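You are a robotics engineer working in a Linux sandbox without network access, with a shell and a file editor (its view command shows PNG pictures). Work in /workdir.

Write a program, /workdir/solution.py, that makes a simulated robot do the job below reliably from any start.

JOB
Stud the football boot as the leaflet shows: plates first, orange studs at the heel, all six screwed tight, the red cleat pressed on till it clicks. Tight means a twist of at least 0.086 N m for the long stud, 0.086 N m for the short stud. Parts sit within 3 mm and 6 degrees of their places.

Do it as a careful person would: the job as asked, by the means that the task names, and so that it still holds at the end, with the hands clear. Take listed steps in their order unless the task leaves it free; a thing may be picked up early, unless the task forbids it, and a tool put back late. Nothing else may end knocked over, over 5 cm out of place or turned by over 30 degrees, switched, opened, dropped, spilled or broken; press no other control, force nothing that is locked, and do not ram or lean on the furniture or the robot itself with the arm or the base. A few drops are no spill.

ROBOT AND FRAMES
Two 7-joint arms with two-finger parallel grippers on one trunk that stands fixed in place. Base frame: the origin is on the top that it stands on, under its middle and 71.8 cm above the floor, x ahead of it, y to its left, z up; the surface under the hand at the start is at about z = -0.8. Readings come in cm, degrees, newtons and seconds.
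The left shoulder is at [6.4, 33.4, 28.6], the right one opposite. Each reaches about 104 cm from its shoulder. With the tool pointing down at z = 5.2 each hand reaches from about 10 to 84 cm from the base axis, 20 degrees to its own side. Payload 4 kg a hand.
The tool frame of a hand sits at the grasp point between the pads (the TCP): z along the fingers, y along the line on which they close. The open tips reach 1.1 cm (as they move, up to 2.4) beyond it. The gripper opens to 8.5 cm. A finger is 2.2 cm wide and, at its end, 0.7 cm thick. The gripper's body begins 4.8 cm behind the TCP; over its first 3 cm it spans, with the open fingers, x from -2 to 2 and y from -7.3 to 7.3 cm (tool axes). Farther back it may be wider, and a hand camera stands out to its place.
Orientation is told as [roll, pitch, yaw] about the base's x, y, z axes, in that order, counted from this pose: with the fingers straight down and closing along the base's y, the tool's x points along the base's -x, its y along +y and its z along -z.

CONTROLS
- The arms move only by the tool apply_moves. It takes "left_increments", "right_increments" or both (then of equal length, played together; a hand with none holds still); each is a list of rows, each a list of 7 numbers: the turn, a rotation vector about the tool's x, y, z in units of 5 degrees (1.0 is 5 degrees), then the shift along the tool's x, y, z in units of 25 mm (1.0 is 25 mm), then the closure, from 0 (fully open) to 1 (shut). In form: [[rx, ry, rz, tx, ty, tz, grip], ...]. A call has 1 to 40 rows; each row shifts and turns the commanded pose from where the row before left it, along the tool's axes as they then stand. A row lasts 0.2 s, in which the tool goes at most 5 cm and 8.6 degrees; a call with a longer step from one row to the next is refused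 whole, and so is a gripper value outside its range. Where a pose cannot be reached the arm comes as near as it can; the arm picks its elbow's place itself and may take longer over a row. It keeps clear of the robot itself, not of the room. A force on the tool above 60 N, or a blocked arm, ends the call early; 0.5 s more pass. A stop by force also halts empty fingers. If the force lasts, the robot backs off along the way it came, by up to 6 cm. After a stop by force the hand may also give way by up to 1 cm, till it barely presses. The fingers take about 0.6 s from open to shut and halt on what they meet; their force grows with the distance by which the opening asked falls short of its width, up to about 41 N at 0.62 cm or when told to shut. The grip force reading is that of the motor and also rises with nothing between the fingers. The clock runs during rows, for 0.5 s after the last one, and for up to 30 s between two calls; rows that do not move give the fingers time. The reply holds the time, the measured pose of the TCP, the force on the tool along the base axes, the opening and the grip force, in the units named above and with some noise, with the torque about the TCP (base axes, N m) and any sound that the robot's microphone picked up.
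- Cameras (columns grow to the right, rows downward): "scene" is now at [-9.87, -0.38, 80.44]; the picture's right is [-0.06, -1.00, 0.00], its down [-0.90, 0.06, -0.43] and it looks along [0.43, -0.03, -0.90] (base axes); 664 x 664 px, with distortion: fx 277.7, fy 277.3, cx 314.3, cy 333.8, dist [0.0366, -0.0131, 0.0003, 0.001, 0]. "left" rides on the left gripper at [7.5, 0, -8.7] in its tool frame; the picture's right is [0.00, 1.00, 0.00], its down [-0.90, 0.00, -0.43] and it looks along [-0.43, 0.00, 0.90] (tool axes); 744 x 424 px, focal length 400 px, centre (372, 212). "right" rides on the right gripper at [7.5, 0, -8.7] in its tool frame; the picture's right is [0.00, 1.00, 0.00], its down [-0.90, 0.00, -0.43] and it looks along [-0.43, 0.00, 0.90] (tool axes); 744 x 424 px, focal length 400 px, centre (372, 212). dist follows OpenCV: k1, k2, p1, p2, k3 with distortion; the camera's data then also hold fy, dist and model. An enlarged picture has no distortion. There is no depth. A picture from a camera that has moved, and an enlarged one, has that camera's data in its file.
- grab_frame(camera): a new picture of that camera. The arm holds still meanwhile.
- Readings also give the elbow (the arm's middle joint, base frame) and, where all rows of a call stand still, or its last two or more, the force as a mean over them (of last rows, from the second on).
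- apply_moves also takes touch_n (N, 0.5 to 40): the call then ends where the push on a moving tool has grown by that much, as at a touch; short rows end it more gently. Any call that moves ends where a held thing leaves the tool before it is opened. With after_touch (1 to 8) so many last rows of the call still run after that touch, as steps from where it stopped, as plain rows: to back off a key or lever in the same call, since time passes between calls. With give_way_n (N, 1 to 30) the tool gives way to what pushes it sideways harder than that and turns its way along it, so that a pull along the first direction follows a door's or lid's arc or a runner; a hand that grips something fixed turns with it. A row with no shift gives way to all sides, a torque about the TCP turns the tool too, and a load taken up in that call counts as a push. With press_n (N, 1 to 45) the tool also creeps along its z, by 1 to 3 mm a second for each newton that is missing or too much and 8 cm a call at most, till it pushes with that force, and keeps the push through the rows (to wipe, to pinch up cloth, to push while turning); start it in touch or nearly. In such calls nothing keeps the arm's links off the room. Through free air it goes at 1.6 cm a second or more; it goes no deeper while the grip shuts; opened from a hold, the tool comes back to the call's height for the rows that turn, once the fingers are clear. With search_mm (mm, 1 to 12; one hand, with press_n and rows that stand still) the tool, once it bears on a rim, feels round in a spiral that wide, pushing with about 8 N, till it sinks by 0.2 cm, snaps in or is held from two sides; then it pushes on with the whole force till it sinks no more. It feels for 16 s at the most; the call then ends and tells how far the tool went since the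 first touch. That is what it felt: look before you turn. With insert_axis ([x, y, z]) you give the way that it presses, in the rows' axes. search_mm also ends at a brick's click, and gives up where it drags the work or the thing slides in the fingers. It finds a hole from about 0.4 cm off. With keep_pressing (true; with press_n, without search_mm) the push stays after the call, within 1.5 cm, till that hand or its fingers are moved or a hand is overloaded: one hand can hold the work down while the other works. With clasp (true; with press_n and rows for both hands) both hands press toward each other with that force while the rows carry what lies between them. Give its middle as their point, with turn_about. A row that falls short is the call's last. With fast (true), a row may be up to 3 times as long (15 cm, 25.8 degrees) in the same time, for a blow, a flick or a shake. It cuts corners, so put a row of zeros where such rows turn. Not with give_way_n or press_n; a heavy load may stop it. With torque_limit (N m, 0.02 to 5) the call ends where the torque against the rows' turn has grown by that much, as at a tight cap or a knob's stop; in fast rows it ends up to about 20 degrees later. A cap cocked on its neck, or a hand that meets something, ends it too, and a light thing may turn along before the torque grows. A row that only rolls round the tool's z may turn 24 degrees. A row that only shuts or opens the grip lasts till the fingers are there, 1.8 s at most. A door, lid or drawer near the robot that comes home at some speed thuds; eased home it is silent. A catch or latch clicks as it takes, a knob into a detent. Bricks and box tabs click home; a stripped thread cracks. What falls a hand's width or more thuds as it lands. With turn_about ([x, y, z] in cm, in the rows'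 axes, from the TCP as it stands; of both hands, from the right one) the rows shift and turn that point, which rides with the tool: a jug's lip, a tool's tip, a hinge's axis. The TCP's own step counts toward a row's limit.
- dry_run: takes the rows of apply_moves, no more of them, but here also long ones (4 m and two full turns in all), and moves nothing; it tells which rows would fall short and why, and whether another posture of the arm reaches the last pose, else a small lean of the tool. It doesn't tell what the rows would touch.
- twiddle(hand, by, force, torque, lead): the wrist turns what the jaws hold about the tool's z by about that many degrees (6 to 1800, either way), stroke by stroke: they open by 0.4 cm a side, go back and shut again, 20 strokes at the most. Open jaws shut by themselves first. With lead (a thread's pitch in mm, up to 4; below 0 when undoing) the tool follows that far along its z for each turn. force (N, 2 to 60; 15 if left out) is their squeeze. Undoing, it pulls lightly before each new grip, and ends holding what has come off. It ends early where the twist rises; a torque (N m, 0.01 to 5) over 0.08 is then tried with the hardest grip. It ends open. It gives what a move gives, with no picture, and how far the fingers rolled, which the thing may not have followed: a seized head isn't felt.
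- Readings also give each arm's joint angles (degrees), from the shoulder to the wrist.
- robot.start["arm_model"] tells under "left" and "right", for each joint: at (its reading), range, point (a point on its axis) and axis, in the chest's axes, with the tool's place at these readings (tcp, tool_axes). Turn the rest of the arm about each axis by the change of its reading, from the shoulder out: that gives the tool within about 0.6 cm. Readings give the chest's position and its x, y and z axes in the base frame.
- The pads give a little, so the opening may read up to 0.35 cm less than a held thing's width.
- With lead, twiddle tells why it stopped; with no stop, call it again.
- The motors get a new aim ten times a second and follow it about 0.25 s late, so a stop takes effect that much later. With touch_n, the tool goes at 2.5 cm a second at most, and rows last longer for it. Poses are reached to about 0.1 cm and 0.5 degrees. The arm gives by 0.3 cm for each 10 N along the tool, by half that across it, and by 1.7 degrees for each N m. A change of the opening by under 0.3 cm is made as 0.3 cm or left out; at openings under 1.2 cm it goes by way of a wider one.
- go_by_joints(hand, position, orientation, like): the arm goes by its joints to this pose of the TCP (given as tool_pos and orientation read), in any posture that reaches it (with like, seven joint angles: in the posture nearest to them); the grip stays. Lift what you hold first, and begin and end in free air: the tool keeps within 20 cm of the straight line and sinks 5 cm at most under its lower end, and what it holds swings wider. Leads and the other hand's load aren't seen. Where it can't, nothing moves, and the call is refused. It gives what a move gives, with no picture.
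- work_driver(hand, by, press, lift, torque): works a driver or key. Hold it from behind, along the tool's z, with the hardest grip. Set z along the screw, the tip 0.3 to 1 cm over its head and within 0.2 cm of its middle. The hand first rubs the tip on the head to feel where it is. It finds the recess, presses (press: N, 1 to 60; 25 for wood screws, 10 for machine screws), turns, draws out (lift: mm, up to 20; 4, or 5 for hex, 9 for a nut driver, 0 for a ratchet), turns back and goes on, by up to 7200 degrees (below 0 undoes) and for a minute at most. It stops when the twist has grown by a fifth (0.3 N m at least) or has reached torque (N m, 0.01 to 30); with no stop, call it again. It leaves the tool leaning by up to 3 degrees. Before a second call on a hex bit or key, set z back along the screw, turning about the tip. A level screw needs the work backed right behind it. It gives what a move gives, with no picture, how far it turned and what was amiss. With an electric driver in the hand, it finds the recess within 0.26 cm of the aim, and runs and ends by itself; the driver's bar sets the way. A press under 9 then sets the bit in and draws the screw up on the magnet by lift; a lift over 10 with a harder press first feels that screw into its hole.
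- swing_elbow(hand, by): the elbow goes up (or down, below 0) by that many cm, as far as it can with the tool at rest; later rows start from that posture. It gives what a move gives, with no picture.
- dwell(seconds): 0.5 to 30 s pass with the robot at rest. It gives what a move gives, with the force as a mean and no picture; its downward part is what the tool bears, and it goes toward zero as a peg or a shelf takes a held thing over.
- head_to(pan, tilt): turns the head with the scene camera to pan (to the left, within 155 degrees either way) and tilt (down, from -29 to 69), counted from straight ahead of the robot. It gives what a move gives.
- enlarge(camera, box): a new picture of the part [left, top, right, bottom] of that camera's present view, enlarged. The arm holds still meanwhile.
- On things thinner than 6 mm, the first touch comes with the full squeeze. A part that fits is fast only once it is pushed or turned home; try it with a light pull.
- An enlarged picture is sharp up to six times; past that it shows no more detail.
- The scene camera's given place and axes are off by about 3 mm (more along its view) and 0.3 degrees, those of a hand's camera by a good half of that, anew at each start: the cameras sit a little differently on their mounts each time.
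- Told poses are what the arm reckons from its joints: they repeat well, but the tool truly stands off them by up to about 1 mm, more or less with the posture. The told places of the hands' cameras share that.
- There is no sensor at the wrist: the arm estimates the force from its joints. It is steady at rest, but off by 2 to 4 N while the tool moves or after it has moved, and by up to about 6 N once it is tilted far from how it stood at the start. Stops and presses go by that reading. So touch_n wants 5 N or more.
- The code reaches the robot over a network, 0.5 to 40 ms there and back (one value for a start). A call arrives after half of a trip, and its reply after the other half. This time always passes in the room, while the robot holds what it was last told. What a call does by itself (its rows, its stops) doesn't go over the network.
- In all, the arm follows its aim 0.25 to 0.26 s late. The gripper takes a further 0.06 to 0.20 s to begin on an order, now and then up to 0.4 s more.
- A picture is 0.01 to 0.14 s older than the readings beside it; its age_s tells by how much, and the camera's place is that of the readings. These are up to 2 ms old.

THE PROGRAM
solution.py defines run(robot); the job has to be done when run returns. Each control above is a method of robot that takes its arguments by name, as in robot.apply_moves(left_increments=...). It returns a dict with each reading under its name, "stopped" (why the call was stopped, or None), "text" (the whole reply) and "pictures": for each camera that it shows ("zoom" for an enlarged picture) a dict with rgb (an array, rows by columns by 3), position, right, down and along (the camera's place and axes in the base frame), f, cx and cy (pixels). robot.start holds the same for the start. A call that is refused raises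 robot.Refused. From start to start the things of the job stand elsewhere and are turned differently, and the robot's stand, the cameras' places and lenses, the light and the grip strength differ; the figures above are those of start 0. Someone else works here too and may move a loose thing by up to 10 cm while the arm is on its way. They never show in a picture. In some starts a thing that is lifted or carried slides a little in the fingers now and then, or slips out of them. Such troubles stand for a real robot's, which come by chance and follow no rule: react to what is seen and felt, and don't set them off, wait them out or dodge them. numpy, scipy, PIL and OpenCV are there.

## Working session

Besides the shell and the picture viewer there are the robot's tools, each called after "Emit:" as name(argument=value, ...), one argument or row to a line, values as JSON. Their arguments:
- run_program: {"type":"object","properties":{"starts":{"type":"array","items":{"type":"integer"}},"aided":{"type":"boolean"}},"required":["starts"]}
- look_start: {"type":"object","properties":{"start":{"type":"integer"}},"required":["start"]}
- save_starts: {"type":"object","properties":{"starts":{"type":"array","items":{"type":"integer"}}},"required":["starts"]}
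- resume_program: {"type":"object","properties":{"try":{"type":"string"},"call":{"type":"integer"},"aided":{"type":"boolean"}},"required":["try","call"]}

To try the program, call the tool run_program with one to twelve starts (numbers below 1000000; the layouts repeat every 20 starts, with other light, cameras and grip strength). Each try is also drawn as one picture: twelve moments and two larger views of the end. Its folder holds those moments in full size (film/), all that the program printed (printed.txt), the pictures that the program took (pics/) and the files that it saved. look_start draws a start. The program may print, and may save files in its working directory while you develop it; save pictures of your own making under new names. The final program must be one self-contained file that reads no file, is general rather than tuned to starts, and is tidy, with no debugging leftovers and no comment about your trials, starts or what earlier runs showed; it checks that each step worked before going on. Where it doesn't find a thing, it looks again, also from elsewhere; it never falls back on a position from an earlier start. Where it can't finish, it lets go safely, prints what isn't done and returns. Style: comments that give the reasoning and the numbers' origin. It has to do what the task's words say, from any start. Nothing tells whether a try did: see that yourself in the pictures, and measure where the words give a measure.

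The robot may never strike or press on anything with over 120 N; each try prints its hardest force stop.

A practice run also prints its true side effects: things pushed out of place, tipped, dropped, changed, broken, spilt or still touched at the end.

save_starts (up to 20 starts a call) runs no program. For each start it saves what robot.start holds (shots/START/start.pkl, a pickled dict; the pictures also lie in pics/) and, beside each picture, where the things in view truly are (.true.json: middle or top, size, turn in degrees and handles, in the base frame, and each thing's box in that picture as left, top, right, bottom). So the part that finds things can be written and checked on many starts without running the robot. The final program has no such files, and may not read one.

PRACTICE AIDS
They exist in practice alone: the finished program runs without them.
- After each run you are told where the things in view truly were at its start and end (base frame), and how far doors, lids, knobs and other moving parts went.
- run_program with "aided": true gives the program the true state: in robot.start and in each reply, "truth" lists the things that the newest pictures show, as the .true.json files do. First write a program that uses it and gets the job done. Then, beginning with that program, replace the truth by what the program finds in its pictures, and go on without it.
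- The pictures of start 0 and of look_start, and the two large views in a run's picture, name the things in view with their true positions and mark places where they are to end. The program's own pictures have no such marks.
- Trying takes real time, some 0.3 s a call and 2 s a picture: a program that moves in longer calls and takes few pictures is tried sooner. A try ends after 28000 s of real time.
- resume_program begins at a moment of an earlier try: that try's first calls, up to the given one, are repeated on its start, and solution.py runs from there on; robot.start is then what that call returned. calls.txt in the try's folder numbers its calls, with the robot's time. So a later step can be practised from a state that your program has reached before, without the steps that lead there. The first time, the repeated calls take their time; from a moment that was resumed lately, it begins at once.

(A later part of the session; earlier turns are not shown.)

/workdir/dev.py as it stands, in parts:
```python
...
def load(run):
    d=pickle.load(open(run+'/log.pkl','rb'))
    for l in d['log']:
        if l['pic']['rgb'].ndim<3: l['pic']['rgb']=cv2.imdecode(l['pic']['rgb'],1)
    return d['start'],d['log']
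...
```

```bash
cd /workdir && cat src/c_hand.py src/d_things.py
```

```text
# ---------------------------------------------------------------- a hand

WIDE_OPEN = 8.5
TIP = 2.37      # the finger tips reach this far beyond the TCP at openings under 2.5 cm
CRUISE = 33.0   # at this TCP height the tips clear the leaflet, the tallest thing at 26.5 cm


class Hand:
    """An arm with its gripper and camera.

    p and R are the measured pose; aim_p and aim_R the commanded one, from which rows go on.
    """

    def __init__(self, robot, name):
        self.robot, self.name = robot, name
        self.chain = Chain(robot.start["arm_model"][name], np.array(robot.start["chest position"]))
        self.mount = np.zeros(6)
        self.heard = []
        self.read(robot.start)
        self.aim_p, self.aim_R, self.opening = self.p, self.R, WIDE_OPEN

    def read(self, reply):
        def reading(key):
            return np.array(reply[f"{self.name}_{key}"], float)

        self.p, self.q = reading("tool_pos"), reading("joint angles")
        self.R = Rotation.from_euler("xyz", reading("orientation"), True).as_matrix() @ FINGERS_DOWN
        self.gap, self.squeeze = float(reading("finger_gap")), float(reading("gripper_force"))
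        self.force, self.torque = reading("force"), reading("wrist_torque")
        self.text = reply["text"]
        self.reply = reply  #DEV
        self.heard.append(self.text)
        return reply["stopped"]

    def bearing(self, p):
        """Heading from the arm's foot to p."""
        return heading_of(p - self.chain.points[0])

    def play(self, poses, **options):
        """Go through (place, axes, opening) poses, one to a row. Tells why it stopped, if it did."""
        for first in range(0, len(poses), 40):
            rows = []
            for p, R, opening in poses[first:first + 40]:
                rows.append(np.r_[turn_between(self.aim_R, R) / 5,
                                  self.aim_R.T @ (p - self.aim_p) / 2.5,
                                  np.clip(1 - opening / WIDE_OPEN, 0, 1)].tolist())
                self.aim_p, self.aim_R, self.opening = p, R, opening
            stopped = self.read(self.robot.apply_moves(**{self.name + "_increments": rows}, **options))
            if stopped:
                self.aim_p, self.aim_R = self.p, self.R
                return stopped
        return None

    def line(self, p, R, step=4.0):
        """Poses along a straight line. 8 degrees a row stay under the limit of 8.6."""
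        whole = turn_between(self.aim_R, R)
        count = int(max(np.linalg.norm(p - self.aim_p) / step, np.linalg.norm(whole) / 8)) + 1
        return [(self.aim_p + (p - self.aim_p) * s, self.aim_R @ turn_by(whole * s), self.opening)
                for s in np.arange(1, count + 1) / count]

    def move(self, p, R=None, step=4.0, **options):
        poses = self.line(p, self.aim_R if R is None else R, step)
        return self.play(poses + poses[-1:], **options)

    def rise(self, by):
        """Go straight up; a part that drops out of the fingers stops the call but not the rise."""
        goal = self.aim_p + by * UP
        if self.move(goal):
            self.move(goal)

    def settle(self, p, R):
        """Go to a pose and take out the millimetre that the joints' friction leaves."""
        self.move(p, R, step=2.0)
        for _ in range(4):
            miss = p - self.p
            if not 0.035 < np.linalg.norm(miss) < 0.5:
                break
            self.move(self.aim_p + 0.8 * miss)

    def set_jaws(self, opening):
        self.play([(self.aim_p, self.aim_R, opening)] * 2)

    def feel(self, depth, force=7.0, step=0.15):
        """Go down by up to depth cm; True if something stops the tool on the way.

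        The force reading jumps by some newtons when the joints turn round, so a stop
        counts as a touch only when a second push gets no farther.
        """
        goal, R, before = self.aim_p - depth * UP, self.aim_R, np.inf
        for _ in range(6):
            if not self.move(goal, R, step, touch_n=force):
                return False
            if "commanded pose is now the measured one" not in self.text:
                self.aim_p, self.aim_R = at_height(goal, self.p[2]), R
            if before - self.p[2] < 0.04:
                break
            before, step = self.p[2], min(step, 0.1)
        return True

    def by_joints(self, p, R, like):
        angles = Rotation.from_matrix(R @ FINGERS_DOWN).as_euler("xyz", True)
        stopped = self.read(self.robot.go_by_joints(
            hand=self.name, position=p.tolist(), orientation=angles.tolist(), like=like.tolist()))
        self.aim_p, self.aim_R = (self.p, self.R) if stopped else (p, R)

    def glide(self, p, R):
        """Go along a straight line through free air, turning the way round that the wrist allows."""
        goal = self.chain.posture(p, R)
        if goal is None:
            raise Trouble(f"the {self.name} hand cannot reach {np.round(p, 1)}")
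        for _ in range(2):
            start, q = self.aim_p, self.q
            if np.abs(goal - q)[[2, 4]].max() > 50:
                self.by_joints(p, R, goal)
            else:
                # The tool's axes follow an even run of the joints, trimmed to fit both ends.
                ends = [turn_between(self.chain.forward(a)[1], b) for a, b in ((q, self.aim_R), (goal, R))]

                def axes(s):
                    trim = turn_by((1 - s) * ends[0] + s * ends[1])
                    return self.chain.forward(q + s * (goal - q))[1] @ trim

                rate = max(np.linalg.norm(turn_between(axes(s), axes(s + 0.1))) * 10
                           for s in np.arange(10) / 10)
                count = int(max(np.linalg.norm(p - start) / 4, rate / 7.5)) + 1
                self.play([(start + (p - start) * s, axes(s), self.opening)
                           for s in np.r_[np.arange(1, count + 1) / count, 1]])
            if np.linalg.norm(self.p - p) < 1 and np.linalg.norm(turn_between(self.R, R)) < 3:
                return
        raise Trouble(f"the {self.name} hand did not get to {np.round(p, 1)}")

    def travel(self, p, R):
        """Up to where nothing is in the way, and across to above p."""
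        if self.aim_p[2] < CRUISE - 0.5:
            self.rise(CRUISE - self.aim_p[2])
        self.glide(at_height(p, max(p[2], CRUISE)), R)

    def park(self):
        """Wait at the arm's own side, clear of the other arm and of the head camera's view."""
        side = np.sign(self.chain.points[0][1])
        place = np.array([30, 48 * side, 38])
        if np.linalg.norm(self.aim_p - place) > 1:
            self.travel(place, down(75 * side))

    def look(self, at=None, across=None):
        """A picture from the hand's camera, enlarged to show `across` cm around the point `at`."""
        if at is None:
            return View(self.robot.grab_frame(camera=self.name)["pictures"][self.name], self.mount)
        # The camera's place, axes, focal length and picture size are those of the robot's data.
        x, y, z = self.R.T @ (at - self.p) - [7.5, 0, -8.7]
        depth = 0.903 * z - 0.43 * x
        middle = 400 * np.array([y, -0.903 * x - 0.43 * z]) / depth + [372, 212]
        half = np.array([372, 212]) * np.clip(400 * across / depth / 424, 1 / 6, 0.95)
        middle = np.clip(middle, half, [744, 424] - half)
        window = np.round(np.r_[middle - half, middle + half]).astype(int).tolist()
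        return View(self.robot.enlarge(camera=self.name, box=window)["pictures"]["zoom"], self.mount)


# ---------------------------------------------------------------- the things, measured in cm

def slab(outline, bottom, top):
    """Corners of a flat solid from the (x, half width) pairs of its outline."""
    return np.array([[x, side * y, z] for x, y in outline for side in (-1, 1) for z in (bottom, top)])


def placed(solids, R, t):
    return [solid @ R.T + t for solid in solids]


# The boot's frame has its origin on the sole at the cleat's peg, and x toward the toe.
SOLE_HEIGHT = 15.05
POST_HEIGHT = 1.1
PEG_HEIGHT = 0.6
PLATE_THICKNESS = 0.3
RIB_HEIGHT = 1.1
SOLE = Shape([
    slab([(-10.5, 0.9), (-9.7, 2.4), (-7.1, 3.05), (-1.7, 2.5), (0, 1)], -0.5, 0),
    slab([(-3, 1), (-1.7, 2.5), (3.5, 3.9), (5.6, 3.9), (10.7, 3.15), (12.55, 1)], -0.5, 0),
    slab([(-11.2, 0.5), (-10.5, 1.9), (-9, 2.8), (-6, 3), (0, 2.95)], -1.1, -0.5),
    slab([(-1, 2.8), (5, 4.35), (8, 4.55), (10.5, 4.1), (12.5, 2.8), (13.7, 0.9)], -1.1, -0.5),
], spacing=0.4)
POST = lathe([(0.25, 0), (0.25, POST_HEIGHT - 0.1), (0.15, POST_HEIGHT)], 16)
PEG = lathe([(0.4, PEG_HEIGHT - 0.14), (0.4, PEG_HEIGHT - 0.09), (0.3, PEG_HEIGHT)], 16)
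# An A3 sheet that leans back by 27 degrees; the origin is the middle of its foot.
LEAFLET = Shape([[[x, y, z] for x, z in ((0, 0), (13.5, 26.5), (13.6, 26.4)) for y in (-21, 21)]],
                spacing=1.0)
STUD_BOARD = Shape([box([-10, 10], [-9.5, 9.5], [0, 0.8])], spacing=0.6)
PLATE_BOARD = Shape([box([-10, 10], [-7.5, 7.5], [0, 0.8])], spacing=0.6)


class Kind:
    """A sort of part. Its frame has the origin under its middle, and the jaws close along y.

    The jaws find it `width` wide between the heights in `band`. colour picks its pixels, see
    View.coloured; the limits lie halfway between the parts' colours and those of wood and table.
    """

    def __init__(self, name, colour, shape, width, band):
        self.name, self.colour, self.shape, self.width, self.band = name, colour, shape, width, band
        self.height = shape.corners[:, 2].max()
        self.radius = np.linalg.norm(shape.corners[:, :2], axis=1).max()


class Plate(Kind):
    """A plate with holes at y = +-half and a rib between them; it belongs at x on the sole."""

    def __init__(self, name, colour, x, half):
        self.x, self.half = x, half
        solids = [box([-1.3, 1.3], [-half - 1, half + 1], [0, PLATE_THICKNESS]),
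                  box([-1.3, 1.3], [-0.37, 0.37], [PLATE_THICKNESS, RIB_HEIGHT])]
        holes = [(np.array([0, y, PLATE_THICKNESS]), 0.33, 1) for y in (-half, half)]
        super().__init__(name, colour, Shape(solids, holes), 0.8, (PLATE_THICKNESS, RIB_HEIGHT))


class Stud(Kind):
    """A coloured hexagon with rounded corners under a bare metal cone."""

    def __init__(self, name, colour, collar, height, d=(0.8, 0.88, 0.78, 0.55)):
        ring = [min(d[1], d[0] / np.cos(np.radians(wrap(a, 60)))) * level(a)
                for corner in range(30, 360, 60) for a in (corner - 8, corner, corner + 8)]
        solids = [np.vstack([ring, ring + collar * UP]), lathe([(d[2], collar), (d[3], height)])]
        shape = Shape(solids, [(np.zeros(3), 0.3, -1)], spacing=0.1)
        super().__init__(name, colour, shape, 1.7, (0, collar))


GREEN = Plate("green plate", lambda u, v, grey: (u < -0.22) & (v > 0) & (v < -1.1 * u), 10.0, 2.1)
BLUE = Plate("blue plate", lambda u, v, grey: (u < -0.1) & (v < -0.15), 4.4, 2.7)
BLACK = Plate("black plate", lambda u, v, grey: (abs(u) < 0.09) & (abs(v) < 0.13) & (grey < 135), -7.6, 1.95)
CLEAT = Kind("red cleat", lambda u, v, grey: (u > np.minimum(0.6, 0.95 - grey / 250)) & (v > -0.03) & (v < 0.7 * u - 0.05),
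             Shape([lathe([(1.1, 0), (1.1, 0.9), (0.55, 1.6)], 32)], [(np.zeros(3), 0.43, -1)]), 2.16, (0, 0.9))
LONG = Stud("long stud", lambda u, v, grey: (v > 0.5) & (u > 0.2 + 0.14 * v) & (u < 0.45 + 0.3 * v), 1.2, 2.0)
SHORT = Stud("short stud", lambda u, v, grey: (v > 0.38 + u) & (u > 0) & (u < 0.17 + 0.15 * v), 0.8, 1.5)
```

```bash
cd /workdir && cat src/e_parts.py dev.py src/x_log.py src/x_collect.py
```

```text
# ---------------------------------------------------------------- finding parts in pictures

class Part:
    """A part of some kind with its axes R and its origin t."""

    def __init__(self, kind, R, t):
        self.kind, self.R, self.t = kind, R, t
        self.middle = t + R[:, 2] * kind.height / 2
        self.tilt = float(np.degrees(np.arccos(np.clip(R[2, 2], -1, 1))))
        self.solids = placed(kind.shape.solids, R, t)

    def moved(self, R, t):
        return Part(self.kind, R @ self.R, R @ self.t + t)

    def turned(self, rotation):
        """The part turned about its middle by a rotation in its own axes."""
        R = self.R @ rotation
        return Part(self.kind, R, self.middle - R[:, 2] * self.kind.height / 2)

    def shifted(self, by):
        return Part(self.kind, self.R, self.t + by)

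    def mask(self, view):
        """Where the view should show the part's colour."""
        mask = np.zeros_like(view.free)
        if not isinstance(self.kind, Stud):
            return view.paint(mask, self.solids) & view.free
        view.paint(mask, self.solids[:1])
        if (view.eye - self.middle) @ self.R[:, 2] > 0:
            view.paint(mask, self.solids[1:], 0)
        return mask & view.free


def centroid(mask):
    moments = cv2.moments(mask, True)
    return np.array([moments["m10"], moments["m01"]]) / max(moments["m00"], 1)


def overlap(a, b):
    return cv2.countNonZero(a & b) / max(cv2.countNonZero(a | b), 1)


def patches(view, kind, z):
    """Masks of the patches of the kind's colour that, lying at height z, are about its size.

    The clearest comes first. A standing stud shows only a thin ring of colour, which may fall
    into pieces, so a patch is a disc with much more of the colour than the ring around it.
    """
    mask = view.coloured(kind.colour)
    radius = 1.3 * kind.radius * view.scale(view.on_level(np.array(mask.shape[::-1]) / 2, z))
    away = np.hypot(*np.mgrid[-int(2 * radius):int(2 * radius) + 1, -int(2 * radius):int(2 * radius) + 1]) / radius
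    kernel = np.where(away < 1, 1 - 0.3 * away ** 2, -1.0 * (away < 2)) / (np.pi * radius ** 2)
    worth = cv2.filter2D(mask.astype(np.float32), -1, kernel, borderType=cv2.BORDER_CONSTANT)
    while worth.max() > 0.03:
        peak = cv2.minMaxLoc(worth)[3]
        cv2.circle(worth, peak, int(1.5 * radius), 0, -1)
        yield mask & cv2.circle(np.zeros_like(mask), peak, int(radius), 1, -1)


def fit_part(views, guess, spread, reaches, axes=np.eye(3)):
    """Fit a part to the views. spread: three shifts along axes, three turns about its own axes.

    Gives the part and the least share of its edges that a view bears out.
    """
    def pose(x):
        R = guess.R @ turn_by(x[3:])
        return R, guess.middle + axes @ x[:3] - R[:, 2] * guess.kind.height / 2

    def locate(x, view):
        R, t = pose(x)
        return view.R.T @ R, view.R.T @ (t - view.eye)

    # A hexagon repeats after 60 degrees, so one of two starts is within 15 degrees of it.
    fits = [fit_edges([(view, guess.kind.shape, locate) for view in views], [0] * 5 + [spin], spread, reaches)
            for spin in ((0, 30) if isinstance(guess.kind, Stud) else (0,))]
    x, shares = max(fits, key=lambda fit: np.nan_to_num(fit[1]).sum())
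    return Part(guess.kind, *pose(x)), np.nan_to_num(shares).min()


def colour_share(view, part):
    """How much of what should have the part's colour does have it."""
    mask = part.mask(view)
    return cv2.countNonZero(mask & view.coloured(part.kind.colour)) / max(cv2.countNonZero(mask), 1)


def stray_edges(view, part):
    """Length (cm) of the clear edges on the part's coloured faces that its shape does not explain."""
    R, t = view.R.T @ part.R, view.R.T @ (part.t - view.eye)
    scale, shape = view.scale(part.t), part.kind.shape
    rest = part.mask(view)
    for pixel in view.pixels(shape.points[shape.edges(-R.T @ t)] @ R.T + t):
        cv2.circle(rest, np.round(pixel).astype(int).tolist(), int(0.16 * scale), 0, -1)
    return cv2.countNonZero(cv2.Canny(view.smooth.astype(np.uint8), 35, 70) & rest) / scale


def plate_places(view, kind, places):
    """Those of the places around which the view mostly shows the plate's colour."""
    size = int(1.8 * view.scale(places.mean(0)))
    share = cv2.blur(view.coloured(kind.colour).astype(np.float32), (size, size))
    pixels = view.project(places)
    return places[view.shows(pixels) & (view.sample(share, pixels) > 0.5)]


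def measure_plate(views, kind, near):
    """The plate near that point as two views show it, or None."""
    found = []
    for view in views:
        places = plate_places(view, kind, grid(near, 3.5, 0.15))
        if len(places) == 0:
            return None
        found.append(search_edges(view, kind.shape, places, range(-180, 0, 4), 0.15))
    t = meeting_point(views, [view.project(x[:3]) for view, x in zip(views, found)])
    part, _ = fit_part(views, Part(kind, turn(UP, found[0][3]), t), [1, 1, 1, 10, 10, 10], [0.4, 0.3, 0.2, 0.1])
    return finish(views, part)


def measure_round(views, kind, near):
    """The stud or cleat near that point as two views show it, however it lies, or None."""
    masks = [min(patches(view, kind, near[2]), default=None,
                 key=lambda mask: np.linalg.norm(centroid(mask) - view.project(near))) for view in views]
    if any(mask is None for mask in masks):
        return None
    seen = [centroid(mask) for mask in masks]
    standing = Part(kind, np.eye(3), meeting_point(views, seen) - UP * kind.height / 2)
    guesses = []
    for tilt in range(0, 181, 15):
        for heading in np.linspace(0, 360, int(20 * np.sin(np.radians(tilt))) + 1, endpoint=False):
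            part = standing.turned(turn(level(heading), tilt))
            pixels = [view.project(part.middle) + at - centroid(part.mask(view)) for view, at in zip(views, seen)]
            guesses.append(part.shifted(meeting_point(views, pixels) - part.middle))

    def match(part):
        return np.mean([overlap(part.mask(view), mask) for view, mask in zip(views, masks)])

    # The outlines alone leave some poses in doubt: fit standing, upside down and the best others.
    chosen = [guesses[0], guesses[-1]]
    for part in sorted(guesses, key=match, reverse=True):
        if len(chosen) < 7 and all(part.R[:, 2] @ other.R[:, 2] < 0.9 for other in chosen):
            chosen.append(part)
    fits = [fit_part(views, part, [0.5, 0.5, 0.5, 15, 15, 30], [0.25, 0.2, 0.15, 0.1, 0.07]) for part in chosen]

    def worth(fit):
        part, share = fit
        return share + match(part) - 0.05 * sum(stray_edges(view, part) for view in views)

    note(sorted([(round(worth((p, s)), 2), round(p.tilt)) for p, s in fits])[::-1][:4])  #DEV
    return finish(views, max(fits, key=worth)[0])


def finish(views, part):
    """Fit finely, taking a nearly upright part to stand flat. None if the views show something else."""
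    lean = 5.0
    if part.tilt < 8:
        part, lean = part.turned(part.R.T @ turn(UP, heading_of(part.R[:, 0]))), FIXED
    part, share = fit_part(views, part, [0.3, 0.3, 0.3, lean, lean, 20], [0.15, 0.1, 0.07, 0.07])
    note(part.kind.name, part.middle, part.tilt, share, min(colour_share(view, part) for view in views))  #DEV
    return part if share > 0.2 and min(colour_share(view, part) for view in views) > 0.3 else None
import pickle,glob,sys,time
for f in sorted(glob.glob('/workdir/src/[a-w]_*.py')): exec(compile(open(f).read(),f,'exec'))
np.set_printoptions(precision=3,suppress=True,linewidth=200)
def overlay(view,shape,R,t,size=220,half=None,cam=None):
    Rc,eye=cam or (view.R,view.eye)
    Rl,tl=Rc.T@R,Rc.T@(t-eye)
    P=view.pixels(shape.points[shape.edges(-Rl.T@tl)]@Rl.T+tl)
    c=(P.min(0)+P.max(0))/2; h=half or (P.max(0)-P.min(0)).max()*0.7
    s=size/2/h
    M=np.array([[s,0,size/2-s*c[0]],[0,s,size/2-s*c[1]]])
    im=cv2.warpAffine(view.rgb,M,(size,size),flags=cv2.INTER_CUBIC)
    for p in P: cv2.circle(im,tuple(np.round(M@[*p,1]).astype(int).tolist()),0,(0,255,255),-1)
    return im
def sheet(ims,cols,name='pics/a.png'):
    ims=list(ims)+[ims[0]*0]*(-len(ims)%cols)
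    cv2.imwrite(name,np.vstack([np.hstack(ims[i:i+cols]) for i in range(0,len(ims),cols)])[...,::-1])
def load(run):
    d=pickle.load(open(run+'/log.pkl','rb'))
    for l in d['log']:
        if l['pic']['rgb'].ndim<3: l['pic']['rgb']=cv2.imdecode(l['pic']['rgb'],1)
    return d['start'],d['log']
def note(*a): print(*[round(float(x),3) if isinstance(x,(float,np.floating)) else str(x).replace('np.float64','') for x in a])


import pickle, time
LOG=[]; TAG=['']
class Spy:
    """Records pictures with poses for offline work."""
    def __init__(s,robot): s._r=robot; s.start=robot.start; s.Refused=robot.Refused; s.last=robot.start; s.truth=robot.start.get('truth'); s.n=0
    def __getattr__(s,name):
        f=getattr(s._r,name)
        def g(**kw):
            r=f(**kw); s.n+=1
            if r.get('truth'): s.truth=r['truth']
            if name in('grab_frame','enlarge'):
                pic=dict(list(r['pictures'].values())[0]); pic['rgb']=cv2.imencode('.png',np.asarray(pic['rgb']))[1]
                LOG.append(dict(tag=TAG[0],n=s.n,cam=kw['camera'],pic=pic,truth=r.get('truth'),read={k:v for k,v in s.last.items() if k.startswith(('left','right','clock'))}))
            else: s.last=r
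            return r
        return g
def dump(robot):
    st={k:v for k,v in robot.start.items() if k!='pictures'}
    pickle.dump(dict(start=st,log=LOG),open('log.pkl','wb'))
def run(robot):
  robot=Spy(robot); T0=time.time()
  try:
    L,Rh=Hand(robot,'left'),Hand(robot,'right'); truth=robot.start['truth']
    L.park(); Rh.park(); print('parked',robot.last['clock'],L.q,Rh.q)
    sc=View(robot.start['pictures']['scene'])
    def zoom(at,across):
        m=sc.project(np.array(at,float));h=across/2*sc.scale(np.array(at,float))
        robot.enlarge(camera='scene',box=np.round(np.r_[m-h,m+h]).astype(int).tolist())
    TAG[0]='scene'; zoom([32,0,0],110); zoom([25,2,15],45); zoom([32,-22,0],52); zoom([30,27,0],52)
    b=[t for t in truth if t['name']=='football boot'][0]; c=np.array(b['centre'])
    def aimed(at,yaw,z): return at_height(at-level(yaw)*(z-at[2]-7)*.477,z)
    TAG[0]='boot'
    top=at_height(c,15.2)
    Rh.travel(aimed(top,180,33),down(180)); Rh.look()
    for yaw in(180,-90,0):
        Rh.glide(aimed(top,yaw,25),down(yaw)); Rh.look(); Rh.look(top+[0,-3,0],9)
    for H,names in((Rh,('long stud','short stud','centre cleat')),(L,('black stud plate','green stud plate','blue stud plate'))):
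        if H is Rh:
            TAG[0]='survey'
            for at,yaw in(([30,-30,0],180+30),([42,-15,0],90),([40,5,0],180)):
                H.travel(aimed(np.array(at,float),yaw,33),down(yaw)); H.look()
        n=0
        for t in truth:
            if t['name'] in names:
                if t['name']=='short stud' and t['tilt']<10:
                    n+=1
                    if n>1: continue
                TAG[0]=t['name']; at=np.array(t['centre'])
                for yaw in ((60,140) if H is Rh else (-90,180)):
                    if H is Rh: yaw=max(yaw,H.bearing(aimed(at,yaw,33))+35)
                    else: yaw=H.bearing(at)-(70 if yaw==-90 else 160)
                    H.travel(aimed(at,yaw,33),down(yaw)); H.look(at,7 if H is Rh else 11)
        H.park()
    print(robot.last['clock'],time.time()-T0,time.strftime('%X'))
  finally: dump(robot)
```

```bash
cd /workdir && cat t7.py t9.py mt.py; ls *.py; ls pics | head -50
```

```text
exec(open('dev.py').read())
posts=np.array([(x,s*y,0) for x,y in((10,2.1),(4.4,2.7),(-7.6,1.95)) for s in(-1,1)])
FIT=Shape([POST+p for p in posts]+[PEG],spacing=.08)
def loc(x,v):
    R,e=v.corrected(x[4:]);return R.T@turn(UP,x[3]),R.T@(x[:3]-e)
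out={};ims=[]
for r in('5','11','14','18','19'):
    s,L=load('runs/013_start'+r); T={t['name']:t for l in L for t in l['truth'] or []}
    V=[View(l['pic']) for l in L if l['tag']=='boot'];b=T['football boot'];z=b['foot_top_z'][1]-1.1+.03
    X=[];t0=time.time()
    for v in V:
        if v.f<500:
            x=search_edges(v,SOLE,at_height(b['centre'],z),12,b['yaw']+np.arange(-21,22,3),.5)
            x,s0=fit_edges([(v,SOLE,upright)],x,[1,1,1e-4,3],[.6,.4,.3])
        x=search_edges(v,FIT,x[:3],.6,x[3]+np.arange(-1.5,1.6,.5),.08)
        x,sh=fit_edges([(v,FIT,upright)],x,[1,1,1e-4,3],[.15,.1,.07]);X.append(x);print(r,x,s0,sh)
    tops=posts+UP*.8
    def px(x,v): R,t=loc(x,v);return v.pixels(tops@R.T+t)
    x=least_squares(lambda x:np.r_[np.ravel([px(x,v)-px(np.r_[y,np.zeros(6)],v) for v,y in zip(V,X) if v.f<500]),x[4:]/.2,(x[2]-z)*1e3],np.r_[X[1],np.zeros(6)]).x;print(x)
    x,sh=fit_edges([(v,FIT,loc) for v in V],x,[1,1,1e-4,3]+[.2]*6,[.1,.07,.05,.05]);print(x,sh,time.time()-t0)
    out[r]=x
pickle.dump(out,open('pics/cal.pkl','wb'))
exec(open('dev.py').read())
cal=pickle.load(open('pics/cal.pkl','rb'))
K={'long stud':LONG,'short stud':SHORT,'centre cleat':CLEAT,'black stud plate':BLACK,'blue stud plate':BLUE,'green stud plate':GREEN}
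ims=[];res=[]
for r,x in cal.items():
    s,L=load('runs/013_start'+r)
    pts=box(np.arange(-9,12,1.),[-1,0,1],[0])@turn(UP,x[3]).T+x[:3]
    v=View(L[5]['pic'],x[4:]);w=np.median(v.sample(v.smooth,v.project(pts)),0)
    P=[l for l in L if l['tag'] in K]
    for a,b in zip(P[::2],P[1::2]):
        k=K[a['tag']];rt=a['cam']=='right';V=[View(l['pic'],x[4:]*rt,w if rt else np.array([1.,.98,.94])) for l in(a,b)]
        near=meeting_point(V,[[372,212]]*2);t0=time.time()
        p=(measure_plate if isinstance(k,Plate) else measure_round)(V,k,near+[.5,.5,.3])
        T=min([t for t in s['truth'] if t['name']==a['tag']],key=lambda t:np.linalg.norm(t['centre']-near))
        print('   TRUE',r,T['centre'],T['tilt'],round(time.time()-t0,1),'' if p else 'NONE')
        if p and rt: ims+=[overlay(v,k.shape,p.R,p.t,150) for v in V]; res.append((a['tag'],p.R,p.t,[(l['pic'],x[4:],w) for l in(a,b)]))
sheet(ims,10);pickle.dump(res,open('pics/parts.pkl','wb'))
import sys,cv2,numpy as np
# mt.py out cols scale files...
out,cols,sc=sys.argv[1],int(sys.argv[2]),float(sys.argv[3])
fs=sys.argv[4:]
ims=[cv2.imread(f) for f in fs]
ims=[cv2.resize(i,None,fx=sc,fy=sc,interpolation=cv2.INTER_AREA if sc<1 else cv2.INTER_CUBIC) for i in ims]
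H=max(i.shape[0] for i in ims);W=max(i.shape[1] for i in ims)
rows=(len(ims)+cols-1)//cols
m=np.zeros((rows*H,cols*W,3),np.uint8)
for k,i in enumerate(ims):
    i=i.copy(); p=fs[k].split('/'); lab=(p[-3].split('_')[-1]+' ' if len(p)>2 else '')+p[-1][:-4]
    cv2.putText(i,lab,(3,12),0,0.4,(0,255,255),1)
    m[k//cols*H:k//cols*H+i.shape[0],k%cols*W:k%cols*W+i.shape[1]]=i
cv2.imwrite(out,m)
dev.py
mont.py
mt.py
solution.py
t1.py
t10.py
t11.py
t12.py
t2.py
t3.py
t4.py
t5.py
t6.py
t7.py
t8.py
t9.py
a.png
b.png
cal.pkl
m0.png
m1.png
parts.pkl
```

View /workdir/start0/pics/000_scene.png

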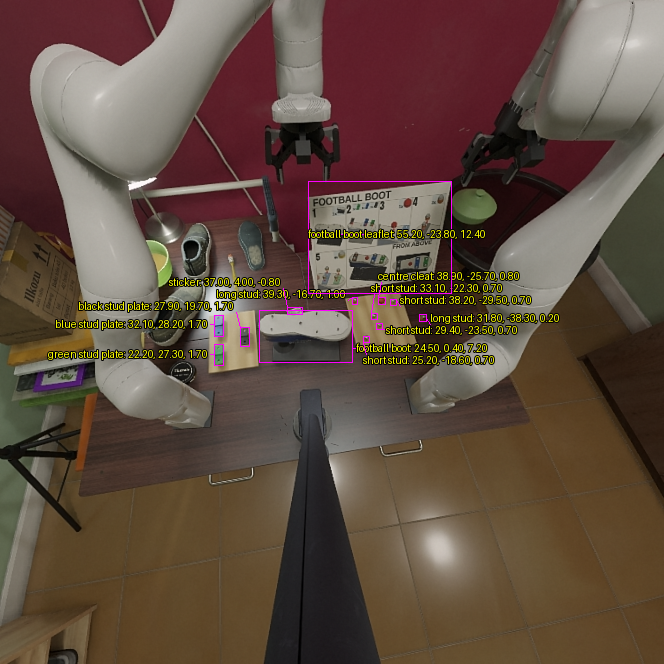

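```bash
cd /workdir && ls runs/013_start19 runs/013_start19/pics runs/013_start19/film; cat t8.py t10.py t11.py t12.py; python - <<'E'
import pickle
s=pickle.load(open('runs/013_start19/log.pkl','rb'))['start']
for t in s['truth']: print({k:v for k,v in t.items() if k not in('box',)})
E
```

```text
runs/013_start19:
calls.txt
film
film.png
log.pkl
pics
printed.txt
solution.py

runs/013_start19/film:
00_0s.png
01_8s.png
02_26s.png
03_32s.png
04_40s.png
05_53s.png
06_59s.png
07_71s.png
08_82s.png
09_89s.png
10_103s.png
11_103s.png

runs/013_start19/pics:
000_left.json
000_left.png
000_right.json
000_right.png
000_scene.json
000_scene.png
004_zoom.json
004_zoom.png
005_zoom.json
005_zoom.png
006_zoom.json
006_zoom.png
007_zoom.json
007_zoom.png
009_right.json
009_right.png
012_right.json
012_right.png
013_zoom.json
013_zoom.png
015_right.json
015_right.png
016_zoom.json
016_zoom.png
019_right.json
019_right.png
020_zoom.json
020_zoom.png
024_right.json
024_right.png
026_right.json
026_right.png
029_right.json
029_right.png
031_zoom.json
031_zoom.png
034_zoom.json
034_zoom.png
036_zoom.json
036_zoom.png
039_zoom.json
039_zoom.png
041_zoom.json
041_zoom.png
044_zoom.json
044_zoom.png
046_zoom.json
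046_zoom.png
049_zoom.json
049_zoom.png
051_zoom.json
051_zoom.png
054_zoom.json
054_zoom.png
058_zoom.json
058_zoom.png
060_zoom.json
060_zoom.png
063_zoom.json
063_zoom.png
065_zoom.json
065_zoom.png
068_zoom.json
068_zoom.png
070_zoom.json
070_zoom.png
exec(open('dev.py').read())
cal=pickle.load(open('pics/cal.pkl','rb'))
H=np.zeros((2,500,500),np.float32)
for r,x in cal.items():
    s,L=load('runs/013_start'+r)
    pts=box(np.arange(-9,12,1.),[-1,0,1],[0])@turn(UP,x[3]).T+x[:3]
    W=[]
    for l in L:
        if l['tag'] in('boot','scene'):
            v=View(l['pic'],x[4:]*(l['cam']=='right'));p=v.project(pts);p=p[v.shows(p)]
            if len(p): W.append(np.median(v.sample(v.smooth,p),0))
    print(r,np.round(W).astype(int).tolist())
    for l in L:
        if l['cam']=='left' or l['tag'] in('boot','survey'):continue
        w=W[0] if l['cam']=='scene' else W[-4]
        if l['cam']=='scene' and l is not L[2] and l is not L[3]: continue
        v=View(l['pic']);im=v.smooth if l['cam']=='scene' else v.smooth[120:300,280:460]
        c=np.log(im/(w/w.mean())+8);u=c[...,0]-c[...,1];vv=c[...,1]-c[...,2]
        H[int(l['cam']=='scene')]+=np.histogram2d(-vv.ravel(),u.ravel(),500,[[-2,1],[-1,2]])[0]
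ims=[]
for h in H:
    im=cv2.cvtColor(np.clip(np.log1p(h)*50,0,255).astype(np.uint8),cv2.COLOR_GRAY2RGB)
    for k in range(7): im[min(499,int(k*500/6)),:,0]=160; im[:,min(499,int(k*500/6)),0]=160
    ims.append(im)
sheet(ims,2)
exec(open('dev.py').read())
cal=pickle.load(open('pics/cal.pkl','rb'))
ims=[]
for r,tag in(('19','centre cleat'),('18','centre cleat'),('11','centre cleat'),('18','long stud'),('19','long stud')):
    s,L=load('runs/013_start'+r);x=cal[r]
    pts=box(np.arange(-9,12,1.),[-1,0,1],[0])@turn(UP,x[3]).T+x[:3]
    v=View(L[5]['pic'],x[4:]);w=np.median(v.sample(v.smooth,v.project(pts)),0)
    for l in [l for l in L if l['tag']==tag][:2]:
        v=View(l['pic'],x[4:],w);im=v.rgb.copy()
        if 'stud' in tag or r=='11':
            m=v.coloured((LONG if 'stud' in tag else CLEAT).colour);im[m>0]=(0,255,255)
        h=200 if 'stud' in tag else 85
        ims.append(cv2.resize(im[212-h:212+h,372-h:372+h],(280,280),interpolation=cv2.INTER_CUBIC))
sheet(ims,5)
exec(open('dev.py').read())
res=pickle.load(open('pics/parts.pkl','rb'))
for tag,mk,d in(('long stud',lambda d:Stud('',None,d[4],2.0,d),[.8,.88,.78,.55,1.2]),('short stud',lambda d:Stud('',None,d[4],1.5,d),[.8,.88,.78,.55,.8]),('centre cleat',lambda d:Kind('',None,Shape([lathe([(d[0],0),(d[0],d[1]),(d[2],1.6)],32)],[(np.zeros(3),d[3],-1)]),0,0),[1.1,.9,.55,.43])):
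    E=[([View(*a) for a in A],Part(mk(d),R,t)) for g,R,t,A in res if g==tag];d=np.array(d)
    def score(d):
        s=mk(d).shape;tot=[]
        for V,P in E:
          for v in V:
            R,t=v.R.T@P.R,v.R.T@(P.t-v.eye);p,n,px,ln,cl=match_edges(v,s,R,t,.05)
            m=((v.pixels(p@R.T+t)-px)*n).sum(1)*t[2]/v.f
            tot.append(np.average(cl*np.exp(-(m/.025)**2),weights=ln))
        return np.mean(tot)
    for it in range(4):
        for k in range(len(d)):
            c=d[k]+np.arange(-.05,.051,.01);d[k]=c[np.argmax([score(np.r_[d[:k],e,d[k+1:]]) for e in c])]
        E=[(V,fit_part(V,Part(mk(d),P.R,P.t),[.3,.3,.3]+[5 if P.tilt else FIXED]*2+[20],[.1,.07,.05])[0]) for V,P in E]
    print(tag,d,score(d))
exec(open('dev.py').read())
D=[]
for r in('5','11','14','18','19'):
    s,L=load('runs/013_start'+r); T={t['name']:t for t in s['truth']}['football boot leaflet'];D.append((View(L[0]['pic']),T))
for d,h in((13.5,26.5),(14,26.2),(14.5,26.),(14.85,25.7),(14.5,26.5),(15,26.2),(15.3,26.5),(15.5,25.5)):
    S=Shape([[[x, y, z] for x, z in ((0, 0), (d, h), (d+.1, h-.1)) for y in (-21, 21)]],spacing=1.0);o=[]
    for v,T in D:
        x,sh=locate_upright(v,S,grid(at_height(T['centre'],T['foot_top_z'][0])-[9.6,0,0],2,.4),T['yaw']+90+np.arange(-2,3),.4);o.append((x[0]-T['centre'][0]+9.65,x[3]-T['yaw']-90,sh))
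    print(d,h,np.mean(o,0),np.std(o,0))
{'name': 'football boot', 'centre': [25.3, 5.9, 7.9], 'size': [25.4, 12.0, 16.2], 'yaw': -88.0, 'tilt': 0, 'foot_top_z': [-0.1, 16.0]}
{'name': 'black stud plate', 'centre': [29.1, 25.1, 2.4], 'size': [2.6, 5.9, 1.1], 'yaw': -94.0, 'tilt': 0, 'foot_top_z': [1.9, 3.0]}
{'name': 'blue stud plate', 'centre': [34.6, 32.8, 2.4], 'size': [2.6, 7.4, 1.1], 'yaw': -94.0, 'tilt': 0, 'foot_top_z': [1.9, 3.0]}
{'name': 'green stud plate', 'centre': [24.7, 33.4, 2.4], 'size': [2.6, 6.2, 1.1], 'yaw': -94.0, 'tilt': 0, 'foot_top_z': [1.9, 3.0]}
{'name': 'long stud', 'centre': [21.2, -28.7, 0.7], 'size': [1.8, 1.8, 2.0], 'yaw': 16.0, 'tilt': 90, 'foot_top_z': [-0.5, 1.9]}
{'name': 'long stud', 'centre': [39.8, -10.5, 0.7], 'size': [1.8, 1.8, 2.0], 'yaw': 99.0, 'tilt': 90, 'foot_top_z': [-0.5, 1.9]}
{'name': 'short stud', 'centre': [22.8, -23.5, 1.4], 'size': [1.8, 1.8, 1.5], 'yaw': 121.0, 'tilt': 0, 'foot_top_z': [0.7, 2.2]}
{'name': 'short stud', 'centre': [36.8, -30.0, 0.6], 'size': [1.8, 1.8, 1.5], 'yaw': 66.0, 'tilt': 180, 'foot_top_z': [-0.1, 1.4]}
{'name': 'short stud', 'centre': [26.6, -12.0, 1.4], 'size': [1.8, 1.8, 1.5], 'yaw': -9.0, 'tilt': 0, 'foot_top_z': [0.7, 2.2]}
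{'name': 'short stud', 'centre': [31.4, -22.1, 1.4], 'size': [1.8, 1.8, 1.5], 'yaw': 51.0, 'tilt': 0, 'foot_top_z': [0.7, 2.2]}
{'name': 'centre cleat', 'centre': [41.0, -16.0, 0.8], 'size': [2.2, 2.2, 1.6], 'yaw': -96.0, 'tilt': 148, 'foot_top_z': [-0.5, 2.2]}
{'name': 'football boot leaflet', 'centre': [51.5, -17.5, 13.1], 'size': [42.0, 19.3, 26.5], 'yaw': -90.0, 'tilt': 0, 'foot_top_z': [-0.1, 26.4]}
{'name': 'sticker', 'centre': [36.4, 9.5, -0.1], 'size': [4.8, 2.5, 0.0], 'yaw': -81.0, 'tilt': 0, 'foot_top_z': [-0.1, -0.1]}
{'name': 'boot stud board', 'centre': [28.7, -18.0, 0.3], 'size': [19.0, 20.0, 0.8], 'yaw': -90.0, 'tilt': 0, 'foot_top_z': [-0.1, 0.7]}
{'name': 'stud plate board', 'centre': [29.4, 29.1, 0.9], 'size': [15.0, 20.0, 2.0], 'yaw': -94.0, 'tilt': 0, 'foot_top_z': [-0.1, 1.9]}
```

```bash
cd /workdir && python mt.py pics/a.png 2 1 runs/013_start19/pics/00[4567]_zoom.png && python mt.py pics/b.png 2 0.9 runs/013_start19/pics/{009,012,015,024,026,029}_right.png
```

```text
(no output)
```

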